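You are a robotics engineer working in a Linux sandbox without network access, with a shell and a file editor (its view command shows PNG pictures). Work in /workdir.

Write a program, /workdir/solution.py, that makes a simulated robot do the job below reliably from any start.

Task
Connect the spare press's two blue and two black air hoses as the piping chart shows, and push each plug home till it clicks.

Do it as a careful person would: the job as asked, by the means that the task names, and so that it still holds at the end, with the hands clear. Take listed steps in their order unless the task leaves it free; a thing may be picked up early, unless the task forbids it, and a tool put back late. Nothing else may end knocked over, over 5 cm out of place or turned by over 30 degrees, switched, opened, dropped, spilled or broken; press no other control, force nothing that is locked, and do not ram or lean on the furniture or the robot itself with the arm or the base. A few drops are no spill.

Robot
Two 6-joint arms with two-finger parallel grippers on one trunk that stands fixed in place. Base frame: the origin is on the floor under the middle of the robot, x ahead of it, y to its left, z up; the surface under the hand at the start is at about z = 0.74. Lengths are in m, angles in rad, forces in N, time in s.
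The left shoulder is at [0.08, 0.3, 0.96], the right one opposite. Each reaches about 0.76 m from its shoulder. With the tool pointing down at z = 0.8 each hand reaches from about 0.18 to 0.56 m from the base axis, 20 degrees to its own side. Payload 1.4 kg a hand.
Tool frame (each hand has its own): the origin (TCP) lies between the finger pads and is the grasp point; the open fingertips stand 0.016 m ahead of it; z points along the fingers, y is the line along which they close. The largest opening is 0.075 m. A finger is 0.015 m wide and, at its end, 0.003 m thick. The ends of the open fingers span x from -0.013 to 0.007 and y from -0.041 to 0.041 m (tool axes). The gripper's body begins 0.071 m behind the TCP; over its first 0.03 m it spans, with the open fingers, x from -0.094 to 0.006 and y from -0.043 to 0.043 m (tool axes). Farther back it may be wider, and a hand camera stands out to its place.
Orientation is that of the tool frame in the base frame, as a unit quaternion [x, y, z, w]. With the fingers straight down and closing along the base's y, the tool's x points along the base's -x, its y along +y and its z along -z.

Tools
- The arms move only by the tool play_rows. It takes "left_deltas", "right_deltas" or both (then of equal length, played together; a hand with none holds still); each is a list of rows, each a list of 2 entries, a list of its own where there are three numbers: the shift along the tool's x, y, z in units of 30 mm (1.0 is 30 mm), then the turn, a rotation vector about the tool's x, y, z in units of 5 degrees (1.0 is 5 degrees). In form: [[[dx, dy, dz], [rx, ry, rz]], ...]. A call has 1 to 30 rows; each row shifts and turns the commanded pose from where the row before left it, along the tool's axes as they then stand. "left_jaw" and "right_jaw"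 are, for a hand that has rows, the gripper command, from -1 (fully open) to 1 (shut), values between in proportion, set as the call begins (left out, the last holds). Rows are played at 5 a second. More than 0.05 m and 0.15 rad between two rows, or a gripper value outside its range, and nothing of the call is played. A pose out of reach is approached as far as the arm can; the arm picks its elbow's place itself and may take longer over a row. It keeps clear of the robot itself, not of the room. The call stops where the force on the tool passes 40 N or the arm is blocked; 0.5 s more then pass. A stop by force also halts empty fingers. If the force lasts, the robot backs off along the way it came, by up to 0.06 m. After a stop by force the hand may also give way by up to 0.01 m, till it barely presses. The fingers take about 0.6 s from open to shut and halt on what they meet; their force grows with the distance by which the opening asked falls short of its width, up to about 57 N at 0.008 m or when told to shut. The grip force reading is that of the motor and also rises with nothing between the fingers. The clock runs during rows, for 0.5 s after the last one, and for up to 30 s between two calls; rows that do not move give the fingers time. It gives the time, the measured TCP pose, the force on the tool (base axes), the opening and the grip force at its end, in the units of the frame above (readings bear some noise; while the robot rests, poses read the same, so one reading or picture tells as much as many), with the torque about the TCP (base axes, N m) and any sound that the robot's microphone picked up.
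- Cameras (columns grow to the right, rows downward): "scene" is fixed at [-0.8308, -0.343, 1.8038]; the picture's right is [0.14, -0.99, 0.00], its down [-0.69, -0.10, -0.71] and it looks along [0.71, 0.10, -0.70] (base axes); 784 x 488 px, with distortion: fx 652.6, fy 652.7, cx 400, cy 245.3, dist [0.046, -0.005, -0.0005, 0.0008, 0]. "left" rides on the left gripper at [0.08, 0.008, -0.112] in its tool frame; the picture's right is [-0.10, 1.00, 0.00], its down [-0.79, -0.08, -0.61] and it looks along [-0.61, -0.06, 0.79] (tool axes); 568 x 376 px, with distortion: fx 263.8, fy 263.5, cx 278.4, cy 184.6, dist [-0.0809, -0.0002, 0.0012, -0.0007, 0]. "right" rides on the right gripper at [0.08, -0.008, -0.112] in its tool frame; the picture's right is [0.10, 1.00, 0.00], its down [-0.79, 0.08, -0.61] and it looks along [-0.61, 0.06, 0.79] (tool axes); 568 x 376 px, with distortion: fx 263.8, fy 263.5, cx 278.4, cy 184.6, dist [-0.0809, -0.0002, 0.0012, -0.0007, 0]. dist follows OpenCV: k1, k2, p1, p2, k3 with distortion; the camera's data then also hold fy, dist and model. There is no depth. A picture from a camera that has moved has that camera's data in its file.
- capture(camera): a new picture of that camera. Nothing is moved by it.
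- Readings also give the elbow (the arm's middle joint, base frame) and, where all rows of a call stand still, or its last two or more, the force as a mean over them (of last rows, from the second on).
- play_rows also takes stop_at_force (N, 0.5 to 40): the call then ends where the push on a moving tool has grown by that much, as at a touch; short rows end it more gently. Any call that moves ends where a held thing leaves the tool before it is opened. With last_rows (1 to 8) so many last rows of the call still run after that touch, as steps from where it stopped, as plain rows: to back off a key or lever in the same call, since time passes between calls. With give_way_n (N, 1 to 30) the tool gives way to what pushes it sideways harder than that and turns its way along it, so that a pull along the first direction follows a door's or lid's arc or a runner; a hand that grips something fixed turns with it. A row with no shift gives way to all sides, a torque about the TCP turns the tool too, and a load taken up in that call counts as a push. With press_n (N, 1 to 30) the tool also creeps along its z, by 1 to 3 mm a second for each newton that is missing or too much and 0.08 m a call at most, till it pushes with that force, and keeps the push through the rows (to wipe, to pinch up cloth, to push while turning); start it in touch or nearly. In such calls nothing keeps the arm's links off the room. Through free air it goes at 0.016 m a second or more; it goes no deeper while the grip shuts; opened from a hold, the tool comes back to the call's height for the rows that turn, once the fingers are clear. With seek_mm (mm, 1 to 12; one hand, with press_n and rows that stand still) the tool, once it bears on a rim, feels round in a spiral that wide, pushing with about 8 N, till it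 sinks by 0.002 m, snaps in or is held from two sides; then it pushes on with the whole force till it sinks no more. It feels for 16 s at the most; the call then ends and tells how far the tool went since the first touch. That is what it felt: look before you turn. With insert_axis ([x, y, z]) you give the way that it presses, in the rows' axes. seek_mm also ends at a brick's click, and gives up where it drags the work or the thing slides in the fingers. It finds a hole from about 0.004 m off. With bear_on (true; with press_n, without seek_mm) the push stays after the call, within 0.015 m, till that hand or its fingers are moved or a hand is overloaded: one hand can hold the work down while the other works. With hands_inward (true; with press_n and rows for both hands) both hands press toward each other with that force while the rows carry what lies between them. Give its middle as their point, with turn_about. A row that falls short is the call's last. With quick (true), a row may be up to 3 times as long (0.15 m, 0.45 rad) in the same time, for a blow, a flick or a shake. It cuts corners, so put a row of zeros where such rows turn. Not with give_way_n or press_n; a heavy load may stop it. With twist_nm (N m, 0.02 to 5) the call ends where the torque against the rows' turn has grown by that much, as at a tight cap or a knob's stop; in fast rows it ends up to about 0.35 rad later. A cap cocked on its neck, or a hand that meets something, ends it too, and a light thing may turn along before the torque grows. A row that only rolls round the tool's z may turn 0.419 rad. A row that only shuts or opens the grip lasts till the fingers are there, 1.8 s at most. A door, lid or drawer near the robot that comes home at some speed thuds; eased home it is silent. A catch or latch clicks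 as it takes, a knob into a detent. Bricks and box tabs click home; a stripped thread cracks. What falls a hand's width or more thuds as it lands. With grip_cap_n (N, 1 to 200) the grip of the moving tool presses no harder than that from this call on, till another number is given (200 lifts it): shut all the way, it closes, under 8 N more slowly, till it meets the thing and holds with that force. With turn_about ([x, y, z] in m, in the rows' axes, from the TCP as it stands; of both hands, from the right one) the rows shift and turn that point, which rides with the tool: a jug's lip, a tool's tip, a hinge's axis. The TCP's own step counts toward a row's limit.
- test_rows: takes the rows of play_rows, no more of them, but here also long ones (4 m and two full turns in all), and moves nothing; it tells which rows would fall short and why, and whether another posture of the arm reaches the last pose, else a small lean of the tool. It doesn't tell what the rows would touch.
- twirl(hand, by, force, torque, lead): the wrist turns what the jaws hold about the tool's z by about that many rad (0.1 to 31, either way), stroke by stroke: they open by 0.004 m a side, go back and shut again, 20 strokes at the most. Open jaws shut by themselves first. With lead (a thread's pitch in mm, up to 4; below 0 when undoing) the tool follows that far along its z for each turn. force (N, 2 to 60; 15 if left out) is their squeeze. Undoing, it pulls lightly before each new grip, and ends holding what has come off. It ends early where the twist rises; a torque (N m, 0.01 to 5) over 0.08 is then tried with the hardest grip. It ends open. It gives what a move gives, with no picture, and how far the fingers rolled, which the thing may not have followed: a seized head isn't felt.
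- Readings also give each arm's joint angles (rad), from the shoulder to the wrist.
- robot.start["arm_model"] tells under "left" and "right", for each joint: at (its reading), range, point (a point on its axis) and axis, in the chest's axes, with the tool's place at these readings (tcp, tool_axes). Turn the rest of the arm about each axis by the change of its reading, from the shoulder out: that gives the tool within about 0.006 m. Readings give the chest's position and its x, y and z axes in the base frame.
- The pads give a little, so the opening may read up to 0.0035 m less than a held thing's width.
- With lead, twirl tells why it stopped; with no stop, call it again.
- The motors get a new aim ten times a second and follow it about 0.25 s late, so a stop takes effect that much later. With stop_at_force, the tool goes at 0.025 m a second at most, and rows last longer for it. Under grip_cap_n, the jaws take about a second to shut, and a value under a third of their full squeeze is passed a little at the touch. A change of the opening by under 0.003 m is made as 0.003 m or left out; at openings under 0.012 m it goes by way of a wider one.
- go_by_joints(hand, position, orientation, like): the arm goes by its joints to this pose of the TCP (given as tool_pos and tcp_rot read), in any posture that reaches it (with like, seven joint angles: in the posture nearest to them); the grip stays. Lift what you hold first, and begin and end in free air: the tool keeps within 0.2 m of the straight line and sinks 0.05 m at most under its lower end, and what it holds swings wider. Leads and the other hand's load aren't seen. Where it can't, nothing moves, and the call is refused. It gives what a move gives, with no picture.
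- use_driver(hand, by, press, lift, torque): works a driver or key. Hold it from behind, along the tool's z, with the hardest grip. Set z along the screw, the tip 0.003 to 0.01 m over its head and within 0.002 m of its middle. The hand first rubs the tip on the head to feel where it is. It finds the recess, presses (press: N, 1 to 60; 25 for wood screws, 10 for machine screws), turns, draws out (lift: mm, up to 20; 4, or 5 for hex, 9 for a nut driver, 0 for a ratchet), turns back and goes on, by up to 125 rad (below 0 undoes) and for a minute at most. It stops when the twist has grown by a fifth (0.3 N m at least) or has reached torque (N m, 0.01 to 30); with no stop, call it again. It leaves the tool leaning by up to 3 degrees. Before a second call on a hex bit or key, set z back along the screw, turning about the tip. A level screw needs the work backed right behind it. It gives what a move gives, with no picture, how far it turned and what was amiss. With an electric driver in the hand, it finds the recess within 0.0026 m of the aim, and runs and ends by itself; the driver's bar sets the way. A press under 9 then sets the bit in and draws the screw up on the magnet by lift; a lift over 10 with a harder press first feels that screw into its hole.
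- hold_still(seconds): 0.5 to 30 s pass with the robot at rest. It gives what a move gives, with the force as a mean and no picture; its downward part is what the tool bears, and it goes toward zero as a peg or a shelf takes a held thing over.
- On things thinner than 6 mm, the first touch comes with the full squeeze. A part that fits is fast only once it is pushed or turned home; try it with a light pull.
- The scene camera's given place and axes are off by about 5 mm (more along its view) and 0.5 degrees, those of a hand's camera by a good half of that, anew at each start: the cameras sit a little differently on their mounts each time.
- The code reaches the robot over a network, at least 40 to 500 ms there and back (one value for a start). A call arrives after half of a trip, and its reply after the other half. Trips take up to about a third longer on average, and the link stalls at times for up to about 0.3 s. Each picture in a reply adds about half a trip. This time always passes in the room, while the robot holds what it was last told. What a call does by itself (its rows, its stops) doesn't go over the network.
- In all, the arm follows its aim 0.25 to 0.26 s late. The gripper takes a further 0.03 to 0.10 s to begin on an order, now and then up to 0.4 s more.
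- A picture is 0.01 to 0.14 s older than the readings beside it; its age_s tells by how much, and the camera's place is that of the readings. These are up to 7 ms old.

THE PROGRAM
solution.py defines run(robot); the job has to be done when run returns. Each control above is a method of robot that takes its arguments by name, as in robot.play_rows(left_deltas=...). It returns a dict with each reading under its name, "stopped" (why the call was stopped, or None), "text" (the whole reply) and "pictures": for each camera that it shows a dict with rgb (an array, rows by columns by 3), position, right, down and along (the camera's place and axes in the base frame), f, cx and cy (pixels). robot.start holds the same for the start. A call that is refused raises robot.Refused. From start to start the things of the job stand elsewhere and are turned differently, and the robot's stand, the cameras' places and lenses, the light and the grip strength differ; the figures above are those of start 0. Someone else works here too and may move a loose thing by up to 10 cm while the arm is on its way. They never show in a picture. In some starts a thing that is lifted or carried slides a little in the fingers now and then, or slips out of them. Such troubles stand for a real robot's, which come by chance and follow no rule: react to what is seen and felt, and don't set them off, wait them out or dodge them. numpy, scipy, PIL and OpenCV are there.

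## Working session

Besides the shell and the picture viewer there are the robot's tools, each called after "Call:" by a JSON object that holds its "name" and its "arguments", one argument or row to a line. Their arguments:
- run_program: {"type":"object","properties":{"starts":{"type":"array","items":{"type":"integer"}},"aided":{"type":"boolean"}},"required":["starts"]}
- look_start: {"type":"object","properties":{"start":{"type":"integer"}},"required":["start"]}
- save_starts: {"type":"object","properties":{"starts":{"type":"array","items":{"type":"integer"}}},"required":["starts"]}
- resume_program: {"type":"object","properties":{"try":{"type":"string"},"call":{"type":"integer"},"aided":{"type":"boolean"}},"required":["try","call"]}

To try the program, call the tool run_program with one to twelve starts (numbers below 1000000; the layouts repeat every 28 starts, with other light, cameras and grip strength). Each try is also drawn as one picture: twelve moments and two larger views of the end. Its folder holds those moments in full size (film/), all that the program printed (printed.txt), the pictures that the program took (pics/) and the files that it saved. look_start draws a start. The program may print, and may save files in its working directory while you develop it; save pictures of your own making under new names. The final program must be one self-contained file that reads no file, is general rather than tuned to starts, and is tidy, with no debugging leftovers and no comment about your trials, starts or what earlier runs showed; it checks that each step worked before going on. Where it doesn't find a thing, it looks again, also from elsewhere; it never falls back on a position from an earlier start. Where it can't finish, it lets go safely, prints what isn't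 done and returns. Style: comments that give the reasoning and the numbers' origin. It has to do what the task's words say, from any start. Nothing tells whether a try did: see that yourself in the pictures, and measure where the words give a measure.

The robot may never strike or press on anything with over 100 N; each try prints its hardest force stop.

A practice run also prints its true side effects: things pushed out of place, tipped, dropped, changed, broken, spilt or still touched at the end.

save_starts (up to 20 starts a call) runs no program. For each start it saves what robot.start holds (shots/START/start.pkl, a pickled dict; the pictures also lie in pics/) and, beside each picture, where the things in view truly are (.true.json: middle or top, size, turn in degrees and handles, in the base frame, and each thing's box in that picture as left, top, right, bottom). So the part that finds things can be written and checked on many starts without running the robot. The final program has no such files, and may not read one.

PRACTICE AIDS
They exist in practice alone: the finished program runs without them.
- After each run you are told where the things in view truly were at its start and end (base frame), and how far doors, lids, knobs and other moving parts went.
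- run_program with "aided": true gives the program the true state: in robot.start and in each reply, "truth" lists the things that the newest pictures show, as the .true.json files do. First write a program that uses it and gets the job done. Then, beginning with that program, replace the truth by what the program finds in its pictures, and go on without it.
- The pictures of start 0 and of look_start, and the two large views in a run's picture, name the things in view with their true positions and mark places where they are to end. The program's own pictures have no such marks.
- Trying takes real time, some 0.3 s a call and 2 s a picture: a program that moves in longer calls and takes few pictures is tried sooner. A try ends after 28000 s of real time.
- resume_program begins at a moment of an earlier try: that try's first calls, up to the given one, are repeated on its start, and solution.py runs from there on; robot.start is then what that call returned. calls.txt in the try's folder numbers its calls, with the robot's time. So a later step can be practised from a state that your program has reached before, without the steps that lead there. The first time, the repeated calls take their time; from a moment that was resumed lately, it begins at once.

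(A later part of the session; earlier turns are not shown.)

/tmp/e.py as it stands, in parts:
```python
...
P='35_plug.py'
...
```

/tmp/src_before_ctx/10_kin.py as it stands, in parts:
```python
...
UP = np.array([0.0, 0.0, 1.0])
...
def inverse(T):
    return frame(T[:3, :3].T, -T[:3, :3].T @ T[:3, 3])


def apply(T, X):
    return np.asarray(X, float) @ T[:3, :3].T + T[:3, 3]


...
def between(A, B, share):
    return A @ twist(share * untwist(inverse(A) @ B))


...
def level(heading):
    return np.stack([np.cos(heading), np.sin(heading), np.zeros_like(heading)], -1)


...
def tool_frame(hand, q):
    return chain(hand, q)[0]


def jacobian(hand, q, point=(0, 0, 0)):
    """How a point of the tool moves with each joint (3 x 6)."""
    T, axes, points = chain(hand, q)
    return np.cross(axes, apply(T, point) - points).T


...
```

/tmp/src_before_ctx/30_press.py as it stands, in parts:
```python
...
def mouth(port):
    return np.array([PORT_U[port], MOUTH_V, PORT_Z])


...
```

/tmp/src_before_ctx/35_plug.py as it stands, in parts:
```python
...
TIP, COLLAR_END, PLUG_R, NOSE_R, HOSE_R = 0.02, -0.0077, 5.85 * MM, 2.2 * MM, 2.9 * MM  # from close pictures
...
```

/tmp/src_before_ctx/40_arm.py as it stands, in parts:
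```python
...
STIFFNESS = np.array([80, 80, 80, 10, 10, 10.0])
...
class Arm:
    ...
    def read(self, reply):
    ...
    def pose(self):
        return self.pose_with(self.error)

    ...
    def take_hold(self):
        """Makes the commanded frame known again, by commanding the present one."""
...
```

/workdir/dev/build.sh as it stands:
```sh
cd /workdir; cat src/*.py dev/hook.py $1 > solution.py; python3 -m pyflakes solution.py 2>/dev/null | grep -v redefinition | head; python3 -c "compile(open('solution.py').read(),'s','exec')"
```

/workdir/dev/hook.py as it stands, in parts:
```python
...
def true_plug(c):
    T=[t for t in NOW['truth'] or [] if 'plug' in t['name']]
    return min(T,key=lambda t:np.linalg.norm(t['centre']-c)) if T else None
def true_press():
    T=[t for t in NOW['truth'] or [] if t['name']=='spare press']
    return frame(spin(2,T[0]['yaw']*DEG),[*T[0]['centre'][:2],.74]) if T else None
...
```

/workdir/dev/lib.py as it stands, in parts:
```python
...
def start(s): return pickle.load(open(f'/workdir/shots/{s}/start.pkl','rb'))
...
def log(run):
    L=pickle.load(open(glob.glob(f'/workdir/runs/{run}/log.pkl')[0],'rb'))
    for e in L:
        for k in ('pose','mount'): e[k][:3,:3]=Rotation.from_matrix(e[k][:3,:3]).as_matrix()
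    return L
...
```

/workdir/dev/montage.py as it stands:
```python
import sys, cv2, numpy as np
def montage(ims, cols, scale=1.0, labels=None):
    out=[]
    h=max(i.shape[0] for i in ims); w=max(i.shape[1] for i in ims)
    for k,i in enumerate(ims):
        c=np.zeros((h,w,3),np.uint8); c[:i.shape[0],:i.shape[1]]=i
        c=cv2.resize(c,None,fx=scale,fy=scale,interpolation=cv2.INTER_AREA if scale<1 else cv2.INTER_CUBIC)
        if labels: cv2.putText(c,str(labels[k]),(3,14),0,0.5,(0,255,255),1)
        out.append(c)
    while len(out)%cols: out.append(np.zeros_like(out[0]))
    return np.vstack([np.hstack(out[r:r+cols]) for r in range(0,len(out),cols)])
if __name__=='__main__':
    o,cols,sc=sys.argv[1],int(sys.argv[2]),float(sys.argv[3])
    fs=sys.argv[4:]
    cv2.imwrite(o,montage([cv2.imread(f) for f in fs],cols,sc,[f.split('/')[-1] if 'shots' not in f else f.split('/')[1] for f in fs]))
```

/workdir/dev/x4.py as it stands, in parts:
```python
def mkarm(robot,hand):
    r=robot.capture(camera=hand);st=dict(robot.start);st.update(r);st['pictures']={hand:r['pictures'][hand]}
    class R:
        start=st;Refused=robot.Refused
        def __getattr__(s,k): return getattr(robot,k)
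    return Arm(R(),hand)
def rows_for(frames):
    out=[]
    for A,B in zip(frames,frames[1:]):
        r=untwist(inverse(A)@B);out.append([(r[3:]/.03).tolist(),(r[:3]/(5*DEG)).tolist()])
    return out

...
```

View /workdir/runs/031_start0/film.png

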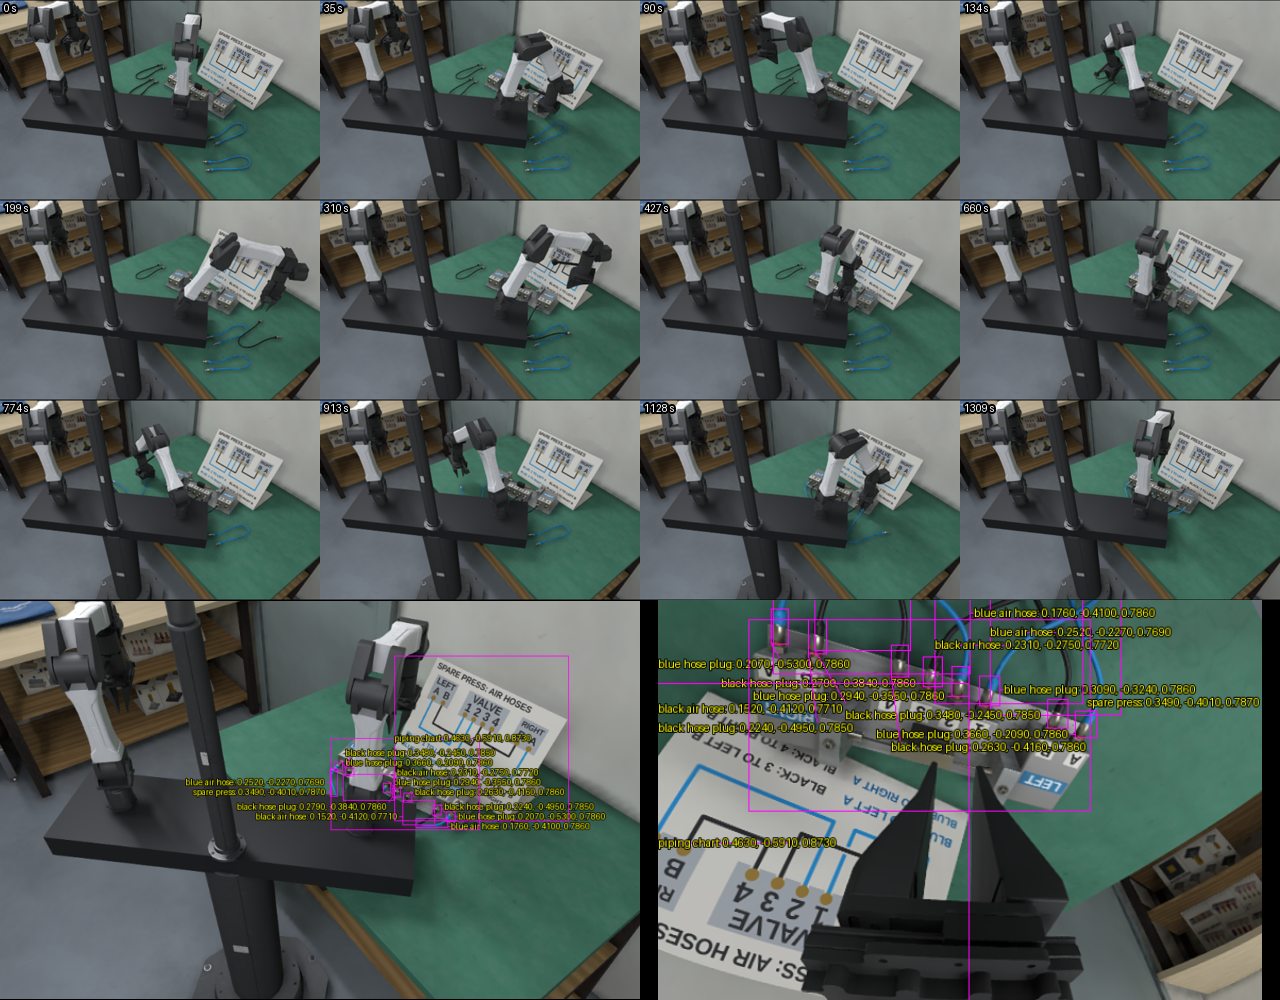

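```bash
cd /workdir; cut -c1-200 runs/031_start0/log.txt | grep -v "  fed\|choose\|  tip\|scan" | head -70; echo; cut -c1-200 runs/031_start13/log.txt | grep -v "  fed\|choose\|  tip" | head -70
```

```text
[13] room wanted (0.0, 0.03)
[36]   pushes 4:2.2/1 9:3.7/1 13:5.0/1 13:5.1/1 14:5.4/1 15:5.6/1 16:5.8/1 17:6.2/1 17:6.8/1 18:7.7/1 19:10.1/2 19:18.2/3 19:21.2/3 19:27.6/3 19:31.3/4 19:33.6/4 19:34.9/4 20:47.2/5
[40] shoved RIGHT A 0.03 F 19.5036 moved [ 5.5  0.6 22.6] err [0.  1.4] room [13, 13, 13, 13, 13, 13, 13, 13]
[60] take black (-314,-69,-4) right flip 0 pitch 12 roll 0 crowd 0.21
[80]  held [-8.7 -0.1 12.6] tilt 0.4 true (1, 0.783) w 0.0121 bias [-0.1 -0.   0.1] faces [ 15. -15.] crowd 0.00
[80] lay (359,0,0) (True,)
[89]   touch True [ 0.8 -2.   3.9]
[109] take black (364,-2,-6) right flip 0 pitch 12 roll 0 crowd 0.01
[120]   touch True [-0.3 -1.4  3. ]
[124]  held [-4.2  0.1 11.3] tilt -0.3 true (0, 0.782) w 0.0123 bias [-0.6 -0.   0.6] faces [ 15. -15.] crowd 0.00
[124] seat RIGHT B
[163]    > ['heard: snap']
[163]   pushes 4:6.9/-0 8:7.4/1 13:11.9/2 16:12.2/1 17:13.0/1 18:13.7/1 20:14.3/1 21:14.8/1 23:13.5/0B
[175] take black (344,-125,-66) right flip 0 pitch 12 roll 0 crowd 1.01
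[187]   touch True [ 0.8 -0.6  8. ]
[191]  held [-3.   0.   9.7] tilt 5.2 true (6, 0.789) w 0.0121 bias [-1.1 -0.1  1.2] faces [  9. -15.] crowd 0.69
[191] seat 4
[218]   pushes 4:3.7/0 8:6.0/0 13:2.8/-0B
[236]   pushes 4:0.2/-1 8:1.4/-1 13:-0.8/-2B
[254]   pushes 4:0.6/-0 8:2.1/-0 13:4.0/0
[276]    > ['heard: snap']
[276]   pushes 4:3.2/-1 8:5.6/-1 13:7.3/-1 16:5.2/-2B 17:5.9/-1B 18:6.1/-1B 20:5.9/-1B 21:11.2/-1B
[291] take black (-312,72,-17) right flip 0 pitch 24 roll 0 crowd 0.47
[310]   touch True [-0.5 -1.7 -7. ]
[328]  held [-1.6 -0.  12.6] tilt 4.9 true (4, 0.776) w 0.0121 bias [ 0.2 -0.  -0.2] faces [ 15. -15.] crowd 0.00
[328] seat LEFT B
[353]    > ['heard: snap']
[353]   pushes 4:4.5/-0 8:6.2/0 13:9.0/1 16:11.2/0 17:11.8/0 18:12.8/0 20:17.0/1
[366] take black (-243,-127,40) right flip 0 pitch 12 roll 0 crowd 0.15
[382]  held [-2.8 -0.1  8.3] tilt -0.5 true (0, 0.784) w 0.0123 bias [-1.  -0.1  0.7] faces [ 15. -15.] crowd 0.00
[382] seat 3
[410]    > ['heard: snap']
[410]   pushes 4:1.1/1 8:3.4/1 13:3.1/1B 16:3.2/0B 17:3.3/1B 18:4.1/1B 20:4.1/1B 21:3.8/1B 23:8.6/1B
[425] take blue (254,-393,136) right flip 1 pitch -10 roll 0 crowd 0.63
[440]   touch True [ 0.1 -2.   5.3]
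[444]  held [ 6.6  0.  11.4] tilt 13.9 true (5, 0.785) w 0.0121 bias [1.6 0.1 2.4] faces [ 11. -15.] crowd 0.11
[444] lay (-319,-40,-14) (True,)
[475] take blue (-328,-34,-15) right flip 0 pitch 12 roll 0 crowd 0.15
[507]  held [-5.1 -0.3 11.5] tilt -1.3 true (-1, 0.783) w 0.0121 bias [-0.1  0.   0.1] faces [ 15. -15.] crowd 0.00
[507] seat LEFT A
[531]    > ['heard: snap']
[531]   pushes 4:3.6/1 8:5.5/2 13:7.5/2 16:9.6/1 17:10.5/1 18:11.1/2 20:15.9/2
[542] take blue (-317,-167,55) right flip 0 pitch 12 roll 0 crowd 0.02
[559]  held [-6.   0.1 11.4] tilt -1.8 true (0, 0.783) w 0.0123 bias [ 0.2  0.  -0.2] faces [ 15. -15.] crowd 0.05
[559] seat 1
[589]    > ['heard: snap']
[589]   pushes 4:3.8/1 8:5.7/1 13:7.6/1 16:9.8/1 17:11.0/1 18:15.8/2
[603] take blue (250,-276,151) right flip 1 pitch -10 roll 0 crowd 0.05
[619]   touch True [ 0.2 -0.4  4.3]
[623]  held [ 3.7  0.1 10.8] tilt 12.7 true (1, 0.787) w 0.0121 bias [1.5 0.1 2.1] faces [ 14. -15.] crowd 0.06
[623] lay (360,0,30) (True,)
[632]   touch True [ 1.4 -0.8  4.6]
[644] take blue (361,0,12) right flip 0 pitch 12 roll 0 crowd 0.17
[661]  held [-3.9  0.1 11. ] tilt -1.3 true (0, 0.781) w 0.0123 bias [ 0.7  0.  -0.6] faces [ 15. -15.] crowd 0.00
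[661] seat RIGHT A
[685]   pushes 4:2.6/1 8:4.8/1 13:7.0/1
[716]    > ['heard: snap']
[716]   pushes 4:1.1/0 8:4.3/1 13:7.6/2 16:8.3/1 17:8.8/1 18:9.5/1 20:10.1/1 21:10.6/1 23:16.1/1B
[728] take blue (329,-128,-47) right flip 0 pitch 12 roll 0 crowd 0.01
[745]  held [-4.7  0.  11.1] tilt 3.3 true (4, 0.786) w 0.0123 bias [-0.6 -0.1  0.6] faces [ 15. -15.] crowd 0.00
[745] seat 2
[776]    > ['heard: snap']
[776]   pushes 4:1.7/-0 8:3.2/0 13:6.0/1 16:9.5/0 17:10.5/0 18:11.0/-0 20:5.8/-1B 21:10.6/-0B

[14] room wanted (0.03, 0.048)
[33]   pushes 4:1.2/1 9:3.0/1 13:3.8/1 13:4.0/1 14:4.2/1 15:4.5/1 16:4.8/1 17:5.2/1 17:5.9/1 18:7.0/1 19:9.6/2 19:12.7/2 19:26.6/3 18:46.8/4
[38] shoved RIGHT A 0.03 F 18.2955 moved [ 6.5  0.6 20.8] err [-1.8  2.9] room [13, 3, -10, -8, 10, 13, 13, 13]
[62]   pushes 4:1.2/-0 9:3.0/0 13:4.4/1 13:4.6/1 14:4.8/1 15:5.2/1 16:5.6/1 16:5.8/0 17:7.9/1 18:11.5/2 18:16.6/2 18:19.2/2 18:23.9/3 18:29.3/4 18:29.6/4 19:31.7/4 19:34.9/4 19:36.1/4 19:39.1/5
[66] shoved LEFT A 0.03 F 19.4071 moved [ 1.  -0.8 37.4] err [0.8 1.8] room [13, 13, 0, -2, 11, 13, 13, 13]
[83]   pushes 4:1.5/1 9:3.1/1 13:4.1/1 13:4.3/1 14:4.5/1 15:4.8/1 16:5.0/1 17:5.5/1 17:7.3/2 18:10.2/2 18:21.6/3
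[88] shoved RIGHT A 0.0052 F 18.2368 moved [ 4.1 -2.4 47.7] err [-0.5  3.7] room [13, 13, 3, 11, 13, 13, 13, 13]
[105] scan u(293,-318,176)0.2 a(-352,-35,-3)0.0 a(-394,-33,0)0.0 u(333,-320,-179)0.1 u(316,-100,-149)0.1 u(278,-125,-153)0.2 a(-243,-57,-10)0.0 a(-284,-52,-5)0.0
[105] take black (-394,-33,0) left flip 0 pitch 12 roll 0 crowd 0.03
[123]  held [-4.1 -0.1 11.5] tilt 0.7 true (1, 0.781) w 0.0122 bias [-1.7  0.1  1.7] faces [ 15. -15.] crowd 0.00
[123] lay (400,-39,-30) (True,)
[138]   touch True [  0.7  -1.9 -10.3]
[159] scan a(398,-49,-7)0.2 u(285,-308,171)0.4 u(333,-311,176)0.4 u(310,-91,-158)0.3 u(261,-106,-164)0.0 a(269,-137,75)0.8 a(-282,-54,-8)0.0 a(-240,-59,-16)0.0
[159] take black (398,-49,-7) left flip 0 pitch 12 roll 0 crowd 0.15
[176]   touch True [ 2.3 -1.  -8.9]
[193]  held [-5.6 -0.  11.9] tilt -2.3 true (-2, 0.777) w 0.0124 bias [-1.8  0.1  1.6] faces [ 15. -15.] crowd 0.00
[193] seat RIGHT B
[227]    > ['heard: snap']
[227]   pushes 4:3.0/-0 8:5.0/0 13:7.5/0 16:9.3/0 17:10.9/-0 18:15.3/0
[242] scan u(284,-318,167)0.2 u(334,-322,176)0.3 a(-281,-52,-8)0.0 a(-238,-57,-16)0.0 u(318,-97,-160)0.0 a(212,-84,-18)0.2 u(266,-114,-175)0.1
[242] take black (212,-84,-18) left flip 0 pitch 12 roll 0 crowd 0.24
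[255]   touch True [-2.  -2.  11.3]
[258]    > ['stopped in row 4 (left hand): the held thing left the tool; the commanded pose is now the measured one']
[258] SETBACK stopped in row 4 (left hand): the held thing left the tool; the commanded pose is now the measured one ['step', 'bring', 'take', 'follow'] openings [0.0, 0.075]
[280] scan u(287,-315,167)0.3 a(213,-86,-22)0.1 u(262,-114,-172)0.0 u(335,-321,174)0.1 u(315,-102,-160)0.0 a(-282,-52,-8)0.0 a(-239,-58,-16)0.0
[280] take black (213,-86,-22) left flip 0 pitch 6 roll 0 crowd 0.11
[301]  held [-9.5  0.  11.1] tilt 5.1 true (5, 0.787) w 0.0121 bias [-0.5  0.   0.7] faces [ 15. -15.] crowd 0.00
[301] seat 4
[330]    > ['heard: snap']
[330]   pushes 4:4.5/-1 8:7.9/-0 13:10.9/-0 16:12.2/-1 17:12.9/-1 18:13.2/-1 20:13.1/-1B
[345] scan u(334,-323,174)0.4 u(285,-318,171)0.1 u(318,-102,-156)0.1 u(265,-115,-168)0.0 a(-283,-52,-8)0.0 a(-239,-57,-14)0.0
[345] take black (-239,-57,-14) left flip 0 pitch 12 roll 0 crowd 0.00
[360]   touch True [0.2 6.9 3.9]
[371]   touch True [0.  7.  3.5]
[383]   touch True [-0.1  6.7  3.4]
[394]   touch True [-0.   6.6  3.1]
[398]  held [-1.3 -0.  11. ] tilt 6.0 true (5, 0.785) w 0.0124 bias [-2.   0.1  2.6] faces [ 15. -15.] crowd 0.00
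[398] seat LEFT B
[431]    > ['heard: snap']
[431]   pushes 4:4.7/0 8:7.1/0 13:10.6/1 16:11.5/0 17:12.6/0 18:15.7/1 20:16.0/0 21:9.4/0B 23:10.1/0B
[442] scan u(334,-323,174)0.4 u(285,-318,171)0.1 u(318,-102,-156)0.1 u(265,-121,-166)0.7 a(-245,-118,30)0.2
[442] take black (-245,-118,30) left flip 0 pitch 12 roll 0 crowd 0.25
[461]  held [-3.5  0.1 11.2] tilt -2.5 true (-1, 0.785) w 0.0122 bias [-1.3  0.1  1.3] faces [ 15. -15.] crowd 0.00
[461] seat 3
[463]    > ["left hand out of reach, approached as far as the arm can: row 21 (row 21: the arm would meet the robot's body; short by 0.007 m and 0.017 rad)"]
[463] SETBACK the arm fell short ['bring', 'seat', 'travel', 'follow'] openings [0.0122, 0.075]
[465] lay (-320,-80,45) (False,)
[495] scan u(279,-317,167)0.3 u(260,-120,-172)0.0 u(332,-323,176)0.2 u(310,-101,-156)0.1 a(-279,-104,52)0.3
[495] take black (-279,-104,52) left flip 0 pitch 12 roll 0 crowd 0.28
[511]  held [-3.6  0.1 11.4] tilt -3.4 true (-2, 0.786) w 0.0123 bias [-1.1  0.   1. ] faces [ 15. -15.] crowd 0.00
[511] seat 3
[513]    > ["left hand out of reach, approached as far as the arm can: row 22 (row 22: the arm would meet the robot's body; short by 0.004 m and 0.017 rad)"]
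[513] SETBACK the arm fell short ['bring', 'seat', 'travel', 'follow'] openings [0.0123, 0.075]
[515] lay (-320,-79,45) (False,)
[545] scan u(281,-315,169)0.2 u(259,-120,-172)0.0 u(332,-324,176)0.2 u(310,-102,-156)0.1 a(-271,-108,56)0.2
[545] take black (-271,-108,56) left flip 0 pitch 6 roll 0 crowd 0.25
[561]  held [-8.9  0.1 10.9] tilt -2.8 true (-1, 0.785) w 0.0124 bias [-1.2  0.   1.3] faces [ 15. -15.] crowd 0.00
[561] seat 3
[563]    > ["left hand out of reach, approached as far as the arm can: row 23 (row 23: the arm would meet the robot's body; short by 0.01 m and 0.035 rad)"]
[563] SETBACK the arm fell short ['bring', 'seat', 'travel', 'follow'] openings [0.0124, 0.075]
[565] lay (-320,-80,45) (False,)
[595] scan u(282,-315,169)0.3 u(260,-120,-172)0.0 u(332,-323,176)0.1 u(310,-101,-156)0.1 a(-268,-112,60)0.1
[595] take black (-268,-112,60) left flip 0 pitch 12 roll 0 crowd 0.10
[612]  held [-6.2  0.2 11.8] tilt -4.1 true (-3, 0.786) w 0.0123 bias [-0.7  0.   0.6] faces [ 15. -15.] crowd 0.00
[612] seat 3
[614]    > ["left hand out of reach, approached as far as the arm can: row 22 (row 22: the arm would meet the robot's body; short by 0.011 m and 0.035 rad)"]
[614] SETBACK the arm fell short ['bring', 'seat', 'travel', 'follow'] openings [0.0123, 0.075]
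[616] lay (-360,-120,59) (False,)
[646] scan u(281,-315,169)0.2 u(260,-120,-172)0.0 u(331,-323,176)0.1 u(310,-102,-156)0.1 a(-290,-152,77)0.1
[646] take black (-290,-152,77) left flip 0 pitch 12 roll 0 crowd 0.12
```

```bash
cd /workdir; cut -c1-220 runs/031_start2/log.txt | grep -v "  fed\|  tip" | head -50; cat dev/last.py dev/maps.py | head -60
```

```text
[23] room wanted (0.0, 0.0)
[43] scan u(184,-186,130)0.0 u(262,-288,173)0.0 u(220,-211,154)0.0 u(305,-289,177)0.3 a(-303,-113,-23)0.0 a(-381,6,-6)0.0 a(-340,1,-13)0.0 a(-266,-129,-30)0.0
[43] choose RIGHT B (False, None) of 4 bend -1
[43] take black (-303,-113,-23) left flip 0 pitch 12 roll 0 crowd 0.00
[62]  held [-6.9 -0.1 12.3] tilt 1.6 true (1, 0.786) w 0.0123 bias [-1.5  0.1  1.4] faces [ 15. -15.] crowd 0.00
[62] lay (-80,-160,30) (True,)
[88] scan u(305,-295,175)1.0 a(-337,1,-13)0.0 a(-377,6,-8)0.0 u(185,-189,130)0.3 u(219,-216,164)0.6 a(85,-180,-32)0.0 u(261,-296,175)0.8 a(-78,-163,22)0.0
[88] choose RIGHT B (False, None) of 2 bend -1
[89] take black (-78,-163,22) right flip 0 pitch 12 roll 0 crowd 0.01
[106]  held [-6.3 -0.  12.2] tilt -0.6 true (0, 0.779) w 0.0123 bias [-1.  -0.1  1. ] faces [ 15. -15.] crowd 0.00
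[106] lay (520,-79,-74) (True,)
[135] scan a(-377,6,-8)0.0 a(255,-86,57)1.4 a(-337,2,-11)0.0 u(302,-290,171)0.3 u(217,-211,151)0.4 u(258,-286,171)0.4 u(187,-183,124)0.3 a(511,-82,-40)0.2
[135] choose RIGHT B (True, None) of 2 bend -1
[135] take black (255,-86,57) right flip 0 pitch 12 roll 0 crowd 1.42
[139] SETBACK the plug is not where it was ['run', 'run', 'step', 'bring', 'take'] openings [0.0203, 0.0304]
[161] scan a(-340,1,-11)0.0 u(262,-289,175)0.1 u(218,-213,158)0.1 u(305,-291,177)0.3 u(185,-186,128)0.0 a(252,-80,61)1.6 a(-375,6,-8)0.0 a(511,-81,-39)0.0
[161] choose RIGHT B (True, None) of 2 bend -1
[162] take black (252,-80,61) right flip 0 pitch 6 roll 0 crowd 1.63
[181]  held [-8.2  0.3  8.5] tilt -7.3 true (-6, 0.791) w 0.0123 bias [-0.4  0.1 -0.3] faces [ 9. -9.] crowd 1.63
[181] seat RIGHT B
[205]    > ['heard: snap']
[205]   pushes 4:3.0/1 8:5.0/1 13:6.9/2 16:8.3/1 17:9.5/1 18:10.2/1 20:14.6/1
[219] scan a(-340,2,-11)0.0 a(-375,6,-8)0.0 u(305,-291,-174)0.4 u(220,-213,151)0.1 u(190,-189,126)0.1 u(262,-290,175)0.1 a(342,-123,-51)0.1
[219] choose 4 (True, 'RIGHT B') of 1 bend 1
[219] take black (342,-123,-51) right flip 0 pitch 12 roll 0 crowd 0.09
[239]  held [-7.3  0.1 12.1] tilt -5.2 true (-6, 0.788) w 0.0123 bias [-0.7 -0.   0.5] faces [ 10. -15.] crowd 0.08
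[239] seat 4
[270]   pushes 4:3.6/2 8:4.8/3 13:6.5/3
[300]   pushes 4:3.5/-0 8:6.5/0 13:9.5/1 16:10.2/-0 17:10.8/0 18:11.8/0 20:12.6/-0 21:13.1/-0 23:13.5/-0 24:13.9/-0 25:14.6/-0 27:15.0/-0 28:7.8/-1
[302]    > ['right hand out of reach, approached as far as the arm can: row 11 (row 11: joint 4 at its end (1 is at the shoulder); short by 0.011 m and 0.035 rad)']
[302] SETBACK the arm fell short ['step', 'bring', 'seat', 'follow'] openings [0.0203, 0.0123]
[304] lay (359,-159,-59) (False,)
[334] scan a(-341,2,-13)0.0 a(-381,6,-6)0.0 u(184,-189,128)0.0 u(217,-213,156)0.1 u(261,-291,175)0.1 u(302,-293,-178)0.2
[334] SETBACK no plug can be taken ['run', 'run', 'step', 'bring', 'choose'] openings [0.0203, 0.0203]
[352] scan a(-336,3,-8)0.0 a(-375,8,-6)0.3 u(307,-288,175)0.3 u(266,-285,171)0.4 a(328,-165,-13)1.1 u(218,-212,154)0.0 u(188,-188,130)0.1
[352] SETBACK no plug can be taken ['run', 'run', 'step', 'bring', 'choose'] openings [0.0203, 0.0203]
[372] scan a(329,-166,-15)1.1 a(-335,2,-11)0.0 a(-380,9,-9)0.2 u(305,-290,175)0.4 u(263,-289,171)0.5 u(191,-186,124)0.5 u(221,-211,147)0.5 u(324,-167,-30)1.1
[372] SETBACK no plug can be taken ['run', 'run', 'step', 'bring', 'choose'] openings [0.0203, 0.0203]
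[390] scan a(-333,4,-10)0.1 a(-373,9,-4)0.2 u(260,-288,175)0.5 u(301,-290,-178)0.5 u(324,-156,-161)0.6 u(219,-210,151)0.1 u(188,-186,128)0.1
[390] SETBACK no plug can be taken ['run', 'run', 'step', 'bring', 'choose'] openings [0.0203, 0.0203]
# last.py [c] RUN:n,n,a-b ...: montage of the pictures logged at those calls
exec(open('dev/lib.py').read())
args=sys.argv[1:];crop=args[0]=='c';args=args[crop:];ims=[];names=[]
for arg in args:
  run,ns=arg.split(':');L=log(run);idx=[]
  for t in ns.split(','):
    if '-' in t: a,b=map(int,t.split('-'));idx+=[i for i,e in enumerate(L) if a<=e['n']<=b]
    else: idx.append(max(i for i,e in enumerate(L) if e['n']<=int(t)))
  for i in idx:
    e=L[i];sh=Shot(dict(e['pic'],rgb=cv2.imdecode(e['png'],1)),e['pose'],e['opening']);s=2 if crop else 1;im=big(sh.rgb,s)
    if e.get('held') is not None:
        P=inverse(e['held'])@e['mount'];dots(im,sh.project(plug_edges(P[:3,3],'blue').point,P),s,r=6)
    ims.append(im[160:460,420:700] if crop else im);names.append('%s [%d]'%(run[-7:],e['n']))
cv2.imwrite('/tmp/a.png',montage(ims,4 if crop else 3,1 if crop else .72,names))
# maps.py RUN:n,n,... ...: ground maps as they stood after those calls
exec(open('dev/lib.py').read())
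ims=[];names=[]
for arg in sys.argv[1:]:
  run,ns=arg.split(':');L=log(run);b=Bench(FakeRobot(0))
  idx=[max(i for i,e in enumerate(L) if e['n']<=n) for n in eval('['+ns+']')]
  for i,e in enumerate(L[:max(idx)+1]):
    if e['place'] is None or e.get('held') is not None: continue
    b.place=e['place'];b.plugged=e['plugged']
    if any(0<=k-i<16 for k in idx): b.note_table(shot_of(e))
    if i in idx:
        im=draw_ground(b,crop=False)
        for p in b.loose:
            path,bend=b.trace(p);c=(255,0,255) if bend>0 else (0,255,255)
            for x in np.c_[cells_of(path[24::3])]: cv2.circle(im,(int(x[1]),int(x[0])),1,c,-1)
            x=cells_of(apply(p.pose,(.035,0,0)));cv2.circle(im,(int(x[1]),int(x[0])),2,c,-1)
        u,v=np.meshgrid(np.arange(-.66,.66,.0025),np.arange(.24,-.42,-.0025))
        ims.append(im[cells_of(apply(b.press,np.dstack([u,v,0*u])))]);names.append('%s [%d]'%(run,e['n']))
cv2.imwrite('/tmp/a.png',montage(ims,2,1.1,names))
```

```bash
cd /workdir; awk -F'[][]' '$2>=239 && $2<=304' runs/031_start2/log.txt | cut -c1-200; python3 dev/last.py 031_start2:260,268,285,291,302,352
```

```text
[239]  held [-7.3  0.1 12.1] tilt -5.2 true (-6, 0.788) w 0.0123 bias [-0.7 -0.   0.5] faces [ 10. -15.] crowd 0.08
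[239] seat 4
[242]   tip [ -1.4 -13.2  53.3] [-1. -0.]   true [ -0.6 -57.   54.9] dir [ 1. -0.] press [518.  -1.]
[244]   tip [-2.5 -8.5 27.1] [0. 1.]   true [ -3.1 -51.9  28.2] dir [-1.  1.] press [518.  -1.]
[246]   tip [ -1.  -11.    0.9] [0. 0.]   true [ -1.8 -54.    2.9] dir [-0. -0.] press [518.  -1.]
[250]   tip [-0.5 -5.  -0.7] [0. 0.]   true [ -0.5 -48.1   0.9] dir [-0. -0.] press [518.  -1.]
[254]   tip [-1.7 -3.7  2.5] [-0.  0.]   true [ -1.1 -47.    3.9] dir [ 1. -0.] press [518.  -1.]
[258]   tip [ 0.6 -4.4 -1.6] [-0. -0.]   true [  0.9 -47.1  -0.1] dir [ 1. -0.] press [518.  -1.]
[265]   fed [0.3 2.  1.6]
[267]   tip [0.4 2.4 2.4] [-0.  0.]   true [  0.2 -41.1   3.9] dir [ 1. -0.] press [518.  -1.]
[270]   tip [0.6 2.4 2.4] [-0.  0.]   true [  0.6 -40.1   3.9] dir [ 2. -0.] press [518.  -1.]
[270]   pushes 4:3.6/2 8:4.8/3 13:6.5/3
[274]   tip [ 4.4 -5.7  2.4] [ 0. -0.]   true [  3.9 -46.3   1.9] dir [ 1. -0.] press [518.  -1.]
[278]   tip [ 1.5 -5.7 -0.2] [-0. -0.]   true [  2.3 -46.2  -0.1] dir [ 2. -0.] press [518.  -1.]
[281]   tip [-0.1 -4.2  0.1] [0. 0.]   true [ -0.  -45.1  -0.1] dir [ 1. -0.] press [518.  -1.]
[285]   fed [-0.3  1.6 -1. ]
[287]   tip [ 0.4  0.3 -0.4] [-0. -1.]   true [ -0.1 -40.1   0.6] dir [-0.  2.] press [518.  -1.]
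[290]   tip [ 0.3  4.  -0.2] [-0.  0.]   true [  0.1 -37.    0.9] dir [-0.  3.] press [518.  -1.]
[300]   pushes 4:3.5/-0 8:6.5/0 13:9.5/1 16:10.2/-0 17:10.8/0 18:11.8/0 20:12.6/-0 21:13.1/-0 23:13.5/-0 24:13.9/-0 25:14.6/-0 27:15.0/-0 28:7.8/-1
[302]    > ['right hand out of reach, approached as far as the arm can: row 11 (row 11: joint 4 at its end (1 is at the shoulder); short by 0.011 m and 0.035 rad)']
[302] SETBACK the arm fell short ['step', 'bring', 'seat', 'follow'] openings [0.0203, 0.0123]
[304] lay (359,-159,-59) (False,)
```

View /tmp/a.png

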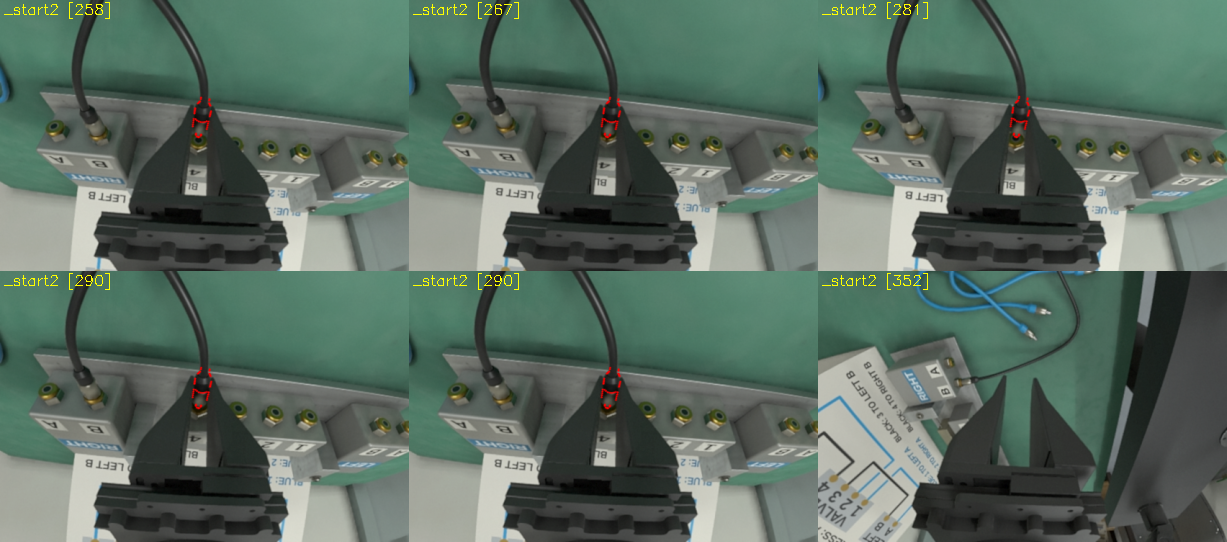

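```bash
cd /workdir; sed -n 286,303p runs/031_start2/calls.txt | cut -c1-200; cat > /tmp/t.py <<'EOF'
exec(open('dev/lib.py').read())
for run,ns in (('031_start2',(290,198)),('031_start0',(157,270,403,525,585,710))):
  L=log(run)
  for n in ns:
    e=[e for e in L if e['n']<=n][-1];q=e['q'];h=e['hand'];tip=apply(e['held'],(TIP,0,0));way=level(np.array(e['place'][2]+np.pi/2))
    J=jacobian(h,q,tip);print(run,e['n'],'q',q.round(2),'d(22N)',(J.T@(22*(way-.28*UP))/STIFFNESS).round(2),'C',(way@J@(J.T@way/STIFFNESS)*1e3).round(1))
EOF
python3 /tmp/t.py
```

```text
286 482.8 s play_rows
287 483.1 s capture
288 484.7 s play_rows
289 486.3 s play_rows
290 486.6 s capture
291 488.2 s play_rows
292 489.2 s play_rows
293 490.2 s play_rows
294 491.3 s play_rows
295 492.3 s play_rows
296 493.3 s play_rows
297 494.3 s play_rows
298 495.4 s play_rows
299 496.4 s play_rows
300 497.9 s play_rows
301 500.5 s play_rows
302 503.6 s play_rows
303 504.7 s go_by_joints
031_start2 290 q [ 0.57  0.76  1.53  0.59 -0.14 -0.49] d(22N) [-0.06 -0.01 -0.07 -0.45 -0.18  0.  ] C 7.7
031_start2 198 q [ 0.37  0.67  1.68  0.58 -0.05 -0.33] d(22N) [-0.04 -0.01 -0.08 -0.5  -0.12 -0.  ] C 8.2
031_start0 157 q [-0.89  0.13  2.48  0.31  0.11  0.45] d(22N) [ 0.03 -0.02 -0.09 -0.49  0.15  0.  ] C 8.3
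031_start0 268 q [-0.52  0.13  2.48  0.39  0.03  0.09] d(22N) [ 0.   -0.03 -0.1  -0.55  0.01  0.  ] C 9.1
031_start0 401 q [-0.38  0.05  2.58  0.28 -0.   -0.08] d(22N) [-0.01 -0.03 -0.1  -0.53 -0.04  0.  ] C 9.0
031_start0 524 q [ 0.31  0.35  2.19  0.42 -0.15 -0.73] d(22N) [-0.06 -0.01 -0.06 -0.37 -0.27  0.  ] C 6.8
031_start0 583 q [-0.09  0.1   2.51  0.31 -0.06 -0.35] d(22N) [-0.03 -0.03 -0.09 -0.49 -0.15  0.  ] C 8.5
031_start0 710 q [-1.04  0.19  2.4   0.34  0.15  0.6 ] d(22N) [ 0.04 -0.02 -0.08 -0.45  0.2   0.  ] C 7.6
```

```bash
cd /workdir; cat > dev/x5.py <<'EOF'
exec(open('/workdir/dev/x4.py').read()) if False else None
def run(robot):
    print(robot.start['text'][:1500]);print(robot.start['stopped'])
    r=robot.capture(camera='right');NOW['truth']=r['truth']
    for t in r['truth']:
        if 'plug' in t['name'] or 'press' in t['name']: print(t['name'],np.round(t['centre'],4),t['yaw'],t.get('tilt'))
EOF
sh dev/build.sh dev/x5.py
```

```text
(no output)
```

Call:
{"name": "resume_program", "arguments": {
  "try": "031_start2",
  "call": 300,
  "aided": true
}}

```text
start 2: the program ran to its end; ended at 499 s after 1 calls; force stops 0; side effects: air hose black1 a is still touched; picture: runs/032_start2/film.png
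truly, at the start (base frame, m): blue air hose middle [0.35, -0.299, 0.748]; blue hose plug middle [0.239, -0.319, 0.747], turned -90.0 degrees; blue hose plug middle [0.24, -0.276, 0.747], turned -92.0 degrees; blue air hose middle [0.419, -0.265, 0.746]; blue hose plug middle [0.34, -0.195, 0.747], turned -136.0 degrees; blue hose plug middle [0.314, -0.23, 0.747], turned -114.0 degrees; black air hose middle [0.276, 0.312, 0.744]; black hose plug middle [0.388, 0.296, 0.747], turned 69.0 degrees; black hose plug middle [0.375, 0.258, 0.747], turned 61.0 degrees; black air hose middle [0.393, 0.362, 0.744]; black hose plug middle [0.506, 0.377, 0.747], turned 85.0 degrees; black hose plug middle [0.503, 0.337, 0.747], turned 77.0 degrees; spare press middle [0.517, -0.001, 0.787], turned -87.0 degrees; piping chart middle [0.72, -0.017, 0.873], turned -91.0 degrees
truly, at the end (base frame, m): blue air hose middle [0.35, -0.298, 0.748]; blue hose plug middle [0.239, -0.318, 0.747], turned -90.0 degrees; blue hose plug middle [0.24, -0.276, 0.747], turned -92.0 degrees; blue air hose middle [0.418, -0.266, 0.746]; blue hose plug middle [0.338, -0.196, 0.747], turned -138.0 degrees; blue hose plug middle [0.315, -0.229, 0.747], turned -114.0 degrees; black air hose middle [0.35, -0.106, 0.766]; black hose plug middle [0.446, -0.056, 0.784], turned -89.0 degrees; black hose plug middle [0.454, -0.144, 0.786], turned -88.0 degrees; black air hose middle [0.393, 0.362, 0.744]; black hose plug middle [0.506, 0.377, 0.747], turned 85.0 degrees; black hose plug middle [0.503, 0.337, 0.747], turned 77.0 degrees; spare press middle [0.518, -0.001, 0.787], turned -87.0 degrees; piping chart middle [0.72, -0.017, 0.873], turned -91.0 degrees
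time: 497.9
left_tool_pos: [0.2838, 0.3589, 0.995]
left_tcp_rot: [-0.125, 0.992, -0.012, -0.014]
left_force: [-0.5, -0.9, 0.1]
left_ft_torque: [0.06, -0.03, -0.01]
left_width: 0.0203
left_finger_force: 0.1
left_joint angles: [-0.269, 0.042, 0.0, 1.73, 1.401, 1.55, -0.017]
left_elbow: [0.09, 0.3079, 1.2241]
right_tool_pos: [0.4401, -0.0595, 0.7915]
right_tcp_rot: [-0.035, 0.989, 0.006, 0.142]
right_force: [-5.6, -1.5, 0.3]
right_ft_torque: [0.01, -0.04, 0.04]
right_width: 0.0123
right_finger_force: 53.0
right_joint angles: [0.569, 0.766, 0.0, 1.52, 0.604, 1.703, 0.482]
right_elbow: [0.2311, -0.191, 1.15]
right joints allow a turn about the tool's z of: [1.571, -2.618]
chest position: [-0.0001, -0.0002, 0.9602]
chest axes: [[1.0, 0.0, 0.0], [0.0, 1.0, 0.0], [0.0, 0.0, 1.0]]
None
blue hose plug [ 0.239 -0.318  0.747] -90.0 90
blue hose plug [ 0.24  -0.276  0.747] -92.0 90
blue hose plug [ 0.338 -0.196  0.747] -138.0 90
blue hose plug [ 0.315 -0.229  0.747] -114.0 94
black hose plug [ 0.446 -0.056  0.784] -89.0 95
black hose plug [ 0.454 -0.144  0.786] -88.0 90
black hose plug [0.506 0.377 0.747] 85.0 91
black hose plug [0.503 0.337 0.747] 77.0 95
spare press [ 0.518 -0.001  0.787] -87.0 0
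```

```bash
cd /workdir; cat dev/x4.py > dev/x5.py; cat >> dev/x5.py <<'EOF'
def state(robot,a):
    r=robot.capture(camera=a.hand);NOW['truth']=r['truth'];P=true_press();t=true_plug(a.pose[:3,3])
    return '%s tilt %s yaw %s F %s'%(((apply(inverse(P),t['centre'])-mouth('4'))*1e3+[0,20,0]).round(1),t['tilt'],t['yaw'],(np.array(r[a.hand+'_force'])@P[:3,:3]).round(1)),P
def run(robot):
    hand='right';a=mkarm(robot,hand);s,P=state(robot,a);print(s);way=P[:3,1];a.take_hold();q0=a.q.copy();T0=tool_frame(hand,q0);pt=(-.028,0,.018)
    J=jacobian(hand,q0,pt)
    for F in (8,13,16,19,21,23,25,27,29,31):
        aim=tool_frame(hand,q0+J.T@(way-.28*UP)*F/STIFFNESS);n=int(np.linalg.norm((aim-a.aim)[:3,3])/.012)+1
        r=robot.play_rows(**{hand+'_deltas':rows_for([between(a.aim,aim,k) for k in np.linspace(0,1,n+1)])});a.read(r)
        a.aim=tool_frame(hand,a.q) if r['stopped'] else aim
        print(F,(r['stopped'] or '')[:17],'SNAP'*('snap' in r['text']),'dq',((a.q-q0)*1e3).round(),'off %.0f'%(1e3*np.linalg.norm((aim-tool_frame(hand,a.q))[:3,3])),state(robot,a)[0])
        if 'snap' in r['text']: break
EOF
sh dev/build.sh dev/x5.py
```

```text
(no output)
```

Call:
{"name": "resume_program", "arguments": {
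  "try": "031_start2",
  "call": 290,
  "aided": true
}}

```text
start 2: the program crashed; ended at 488 s after 2 calls; force stops 0; side effects: air hose black1 a is still touched; picture: runs/033_start2/film.png
truly, at the start (base frame, m): blue air hose middle [0.35, -0.299, 0.748]; blue hose plug middle [0.239, -0.319, 0.747], turned -90.0 degrees; blue hose plug middle [0.24, -0.276, 0.747], turned -92.0 degrees; blue air hose middle [0.419, -0.265, 0.746]; blue hose plug middle [0.34, -0.195, 0.747], turned -136.0 degrees; blue hose plug middle [0.314, -0.23, 0.747], turned -114.0 degrees; black air hose middle [0.276, 0.312, 0.744]; black hose plug middle [0.388, 0.296, 0.747], turned 69.0 degrees; black hose plug middle [0.375, 0.258, 0.747], turned 61.0 degrees; black air hose middle [0.393, 0.362, 0.744]; black hose plug middle [0.506, 0.377, 0.747], turned 85.0 degrees; black hose plug middle [0.503, 0.337, 0.747], turned 77.0 degrees; spare press middle [0.517, -0.001, 0.787], turned -87.0 degrees; piping chart middle [0.72, -0.017, 0.873], turned -91.0 degrees
truly, at the end (base frame, m): blue air hose middle [0.35, -0.298, 0.748]; blue hose plug middle [0.239, -0.318, 0.747], turned -90.0 degrees; blue hose plug middle [0.24, -0.276, 0.747], turned -92.0 degrees; blue air hose middle [0.418, -0.266, 0.746]; blue hose plug middle [0.338, -0.196, 0.747], turned -138.0 degrees; blue hose plug middle [0.315, -0.229, 0.747], turned -114.0 degrees; black air hose middle [0.349, -0.106, 0.767]; black hose plug middle [0.445, -0.056, 0.785], turned -87.0 degrees; black hose plug middle [0.454, -0.144, 0.786], turned -88.0 degrees; black air hose middle [0.393, 0.362, 0.744]; black hose plug middle [0.506, 0.377, 0.747], turned 85.0 degrees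; black hose plug middle [0.503, 0.337, 0.747], turned 77.0 degrees; spare press middle [0.518, -0.001, 0.787], turned -87.0 degrees; piping chart middle [0.72, -0.017, 0.873], turned -91.0 degrees
Traceback (most recent call last):
  File "solution.py", line 1857, in run
    hand='right';a=mkarm(robot,hand);s,P=state(robot,a);print(s);way=P[:3,1];a.take_hold();q0=a.q.copy();T0=tool_frame(hand,q0);pt=(-.028,0,.018)
                                         ~~~~~^^^^^^^^^
  File "solution.py", line 1855, in state
    return '%s tilt %s yaw %s F %s'%(((apply(inverse(P),t['centre'])-mouth('4'))*1e3+[0,20,0]).round(1),t['tilt'],t['yaw'],(np.array(r[a.hand+'_force'])@P[:3,:3]).round(1)),P
                                                                                                                                     ~^^^^^^^^^^^^^^^^^
KeyError: 'right_force'
```

```bash
cd /workdir; sed -i "s/np.array(r\[a.hand+'_force'\])/a.force/" dev/x5.py; sh dev/build.sh dev/x5.py
```

```text
(no output)
```

Call:
{"name": "resume_program", "arguments": {
  "try": "031_start2",
  "call": 290,
  "aided": true
}}

```text
start 2: the program ran to its end; ended at 528 s after 23 calls; force stops 0; side effects: air hose black1 a is still touched; picture: runs/034_start2/film.png
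truly, at the start (base frame, m): blue air hose middle [0.35, -0.299, 0.748]; blue hose plug middle [0.239, -0.319, 0.747], turned -90.0 degrees; blue hose plug middle [0.24, -0.276, 0.747], turned -92.0 degrees; blue air hose middle [0.419, -0.265, 0.746]; blue hose plug middle [0.34, -0.195, 0.747], turned -136.0 degrees; blue hose plug middle [0.314, -0.23, 0.747], turned -114.0 degrees; black air hose middle [0.276, 0.312, 0.744]; black hose plug middle [0.388, 0.296, 0.747], turned 69.0 degrees; black hose plug middle [0.375, 0.258, 0.747], turned 61.0 degrees; black air hose middle [0.393, 0.362, 0.744]; black hose plug middle [0.506, 0.377, 0.747], turned 85.0 degrees; black hose plug middle [0.503, 0.337, 0.747], turned 77.0 degrees; spare press middle [0.517, -0.001, 0.787], turned -87.0 degrees; piping chart middle [0.72, -0.017, 0.873], turned -91.0 degrees
truly, at the end (base frame, m): blue air hose middle [0.35, -0.298, 0.748]; blue air hose middle [0.418, -0.266, 0.746]; blue hose plug middle [0.338, -0.196, 0.747], turned -138.0 degrees; blue hose plug middle [0.315, -0.229, 0.747], turned -114.0 degrees; black air hose middle [0.35, -0.105, 0.766]; black hose plug middle [0.446, -0.056, 0.784], turned -89.0 degrees; black hose plug middle [0.454, -0.144, 0.786], turned -88.0 degrees; black air hose middle [0.393, 0.362, 0.744]; black hose plug middle [0.506, 0.377, 0.747], turned 85.0 degrees; black hose plug middle [0.503, 0.337, 0.747], turned 77.0 degrees; spare press middle [0.518, -0.001, 0.787], turned -87.0 degrees; piping chart middle [0.72, -0.017, 0.873], turned -91.0 degrees
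[ 0.1  3.9 -0.1] tilt 93 yaw -88.0 F [ -0.7 -11.6  -1.4]
8   dq [-1.  1. -2. -4. -4. -3.] off 53 [ 0.1  3.9 -0.1] tilt 93 yaw -88.0 F [-0.6 -4.7  1. ]
13   dq [-2.  1. -2. -9. -5. -3.] off 87 [ 0.1  3.9 -0.1] tilt 93 yaw -88.0 F [ -0.8 -10.6   3. ]
16 stopped in row 2   dq [-0.  1.  0. -2. -0. -1.] off 110 [ 0.1  3.9 -0.1] tilt 94 yaw -88.0 F [ 0.6  0.1 -0.5]
19 stopped in row 11  dq [-1. -0.  1. -7. -2. -1.] off 129 [ 0.2  4.9 -0.1] tilt 94 yaw -88.0 F [ 0.4 -0.9  0.4]
21 stopped in row 12  dq [-3. -1.  2. -9. -0. -1.] off 143 [ 0.2  4.9 -0.1] tilt 94 yaw -89.0 F [ 1.  -0.4  0.5]
23 stopped in row 14  dq [ -3.  -1.   3. -10.   2.  -1.] off 157 [ 0.2  4.9 -0.1] tilt 94 yaw -89.0 F [ 0.9 -1.1 -0.6]
25 stopped in row 15  dq [ -3.  -2.   5. -14.   2.  -1.] off 170 [ 0.2  4.9 -0.1] tilt 94 yaw -89.0 F [ 0.8 -2.2 -0.6]
27 stopped in row 16  dq [ -4.  -4.  10. -21.   2.  -1.] off 183 [ 0.2  4.9 -0.1] tilt 95 yaw -89.0 F [ 0.4 -2.   2.2]
29 stopped in row 17  dq [ -5.  -9.  21. -34.   3.  -3.] off 197 [ 0.2  4.9 -0.1] tilt 95 yaw -89.0 F [ 0.4 -0.9  2.5]
31 stopped in row 18  dq [ -5. -14.  34. -47.   5.  -5.] off 211 [ 0.2  4.9 -1.1] tilt 95 yaw -89.0 F [ 0.9 -1.3  0.3]
```

```bash
cd /workdir; for r in 031_start0 031_start13 031_start2; do grep -B1 "heard: snap" runs/$r/log.txt | grep tip | cut -c1-120; done; cat dev/x4.py > dev/x5.py; cat >> dev/x5.py <<'EOF'
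def state(robot,a):
    r=robot.capture(camera=a.hand);NOW['truth']=r['truth'];P=true_press();t=true_plug(a.pose[:3,3])
    return '%s tilt %s yaw %s F %s'%(((apply(inverse(P),t['centre'])-mouth('4'))*1e3+[0,20,0]).round(1),t['tilt'],t['yaw'],(a.force@P[:3,:3]).round(1)),P
def run(robot):
    hand='right';a=mkarm(robot,hand);s,P=state(robot,a);print(s);way=P[:3,1];a.take_hold();q0=a.q.copy();T0=tool_frame(hand,q0);pt=(-.028,0,.018)
    J=jacobian(hand,q0,pt)
    for F,down,side in SEQ:
        aim=tool_frame(hand,q0+J.T@(way*F-down*UP+side*P[:3,0])/STIFFNESS);n=int(np.linalg.norm((aim-a.aim)[:3,3])/.012)+1
        r=robot.play_rows(**{hand+'_deltas':rows_for([between(a.aim,aim,k) for k in np.linspace(0,1,n+1)])});a.read(r)
        a.aim=tool_frame(hand,a.q) if r['stopped'] else aim
        print(F,down,side,(r['stopped'] or '')[:17],'SNAP'*('snap' in r['text']),'dq',((a.q-q0)*1e3).round(),state(robot,a)[0])
        if 'snap' in r['text']: break
SEQ=[(21,3,0),(21,1,0),(21,-1,0),(21,-3,0),(21,-5,0),(21,0,3),(21,0,-3),(24,0,0),(24,3,3),(24,3,-3),(27,2,0)]
EOF
sh dev/build.sh dev/x5.py
```

```text
[157]   tip [-0.3  5.9 -1.6] [ 0. -0.]   true [0.8 2.9 0.9] dir [2. 3.] press [ 346. -399.]
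[271]   tip [-0.1  3.1  1.2] [ 0. -0.]   true [-0.3  2.3  0.6] dir [ 0. -1.] press [ 346. -399.]
[349]   tip [-0.4  4.7 -0.3] [-0. -1.]   true [-0.7  3.5  0.6] dir [ 0. -1.] press [ 346. -399.]
[404]   tip [-0.5  2.9  0.5] [-0. -0.]   true [2.2 4.1 1.3] dir [6. 4.] press [ 346. -399.]
[527]   tip [0.1 2.9 0.6] [-1. -0.]   true [0.2 3.6 1.2] dir [1. 1.] press [ 346. -399.]
[586]   tip [-0.6  3.4  0. ] [-0. -0.]   true [0.5 3.3 0.9] dir [ 1. -0.] press [ 346. -399.]
[710]   tip [0.1 2.8 0.2] [-0.  0.]   true [1.8 3.2 1.3] dir [4. 4.] press [ 346. -399.]
[771]   tip [-0.2  2.3  0.1] [-0.  1.]   true [0.5 2.5 1.2] dir [1. 1.] press [ 349. -401.]
[224]   tip [ 0.2  3.9 -0.1] [0. 0.]   true [0.4 4.  0.9] dir [-1. -0.] press [281. 479.]
[326]   tip [ 0.2  7.  -0.9] [0. 0.]   true [0.3 5.4 1.2] dir [-1. -2.] press [281. 479.]
[425]   tip [-0.3  5.6  0. ] [-1.  0.]   true [0.7 4.  0.9] dir [ 0. -0.] press [281. 479.]
[201]   tip [-0.4  4.   0.9] [-0. -0.]   true [ -0.1 -35.7   1.2] dir [ 2. -2.] press [517.  -1.]
```

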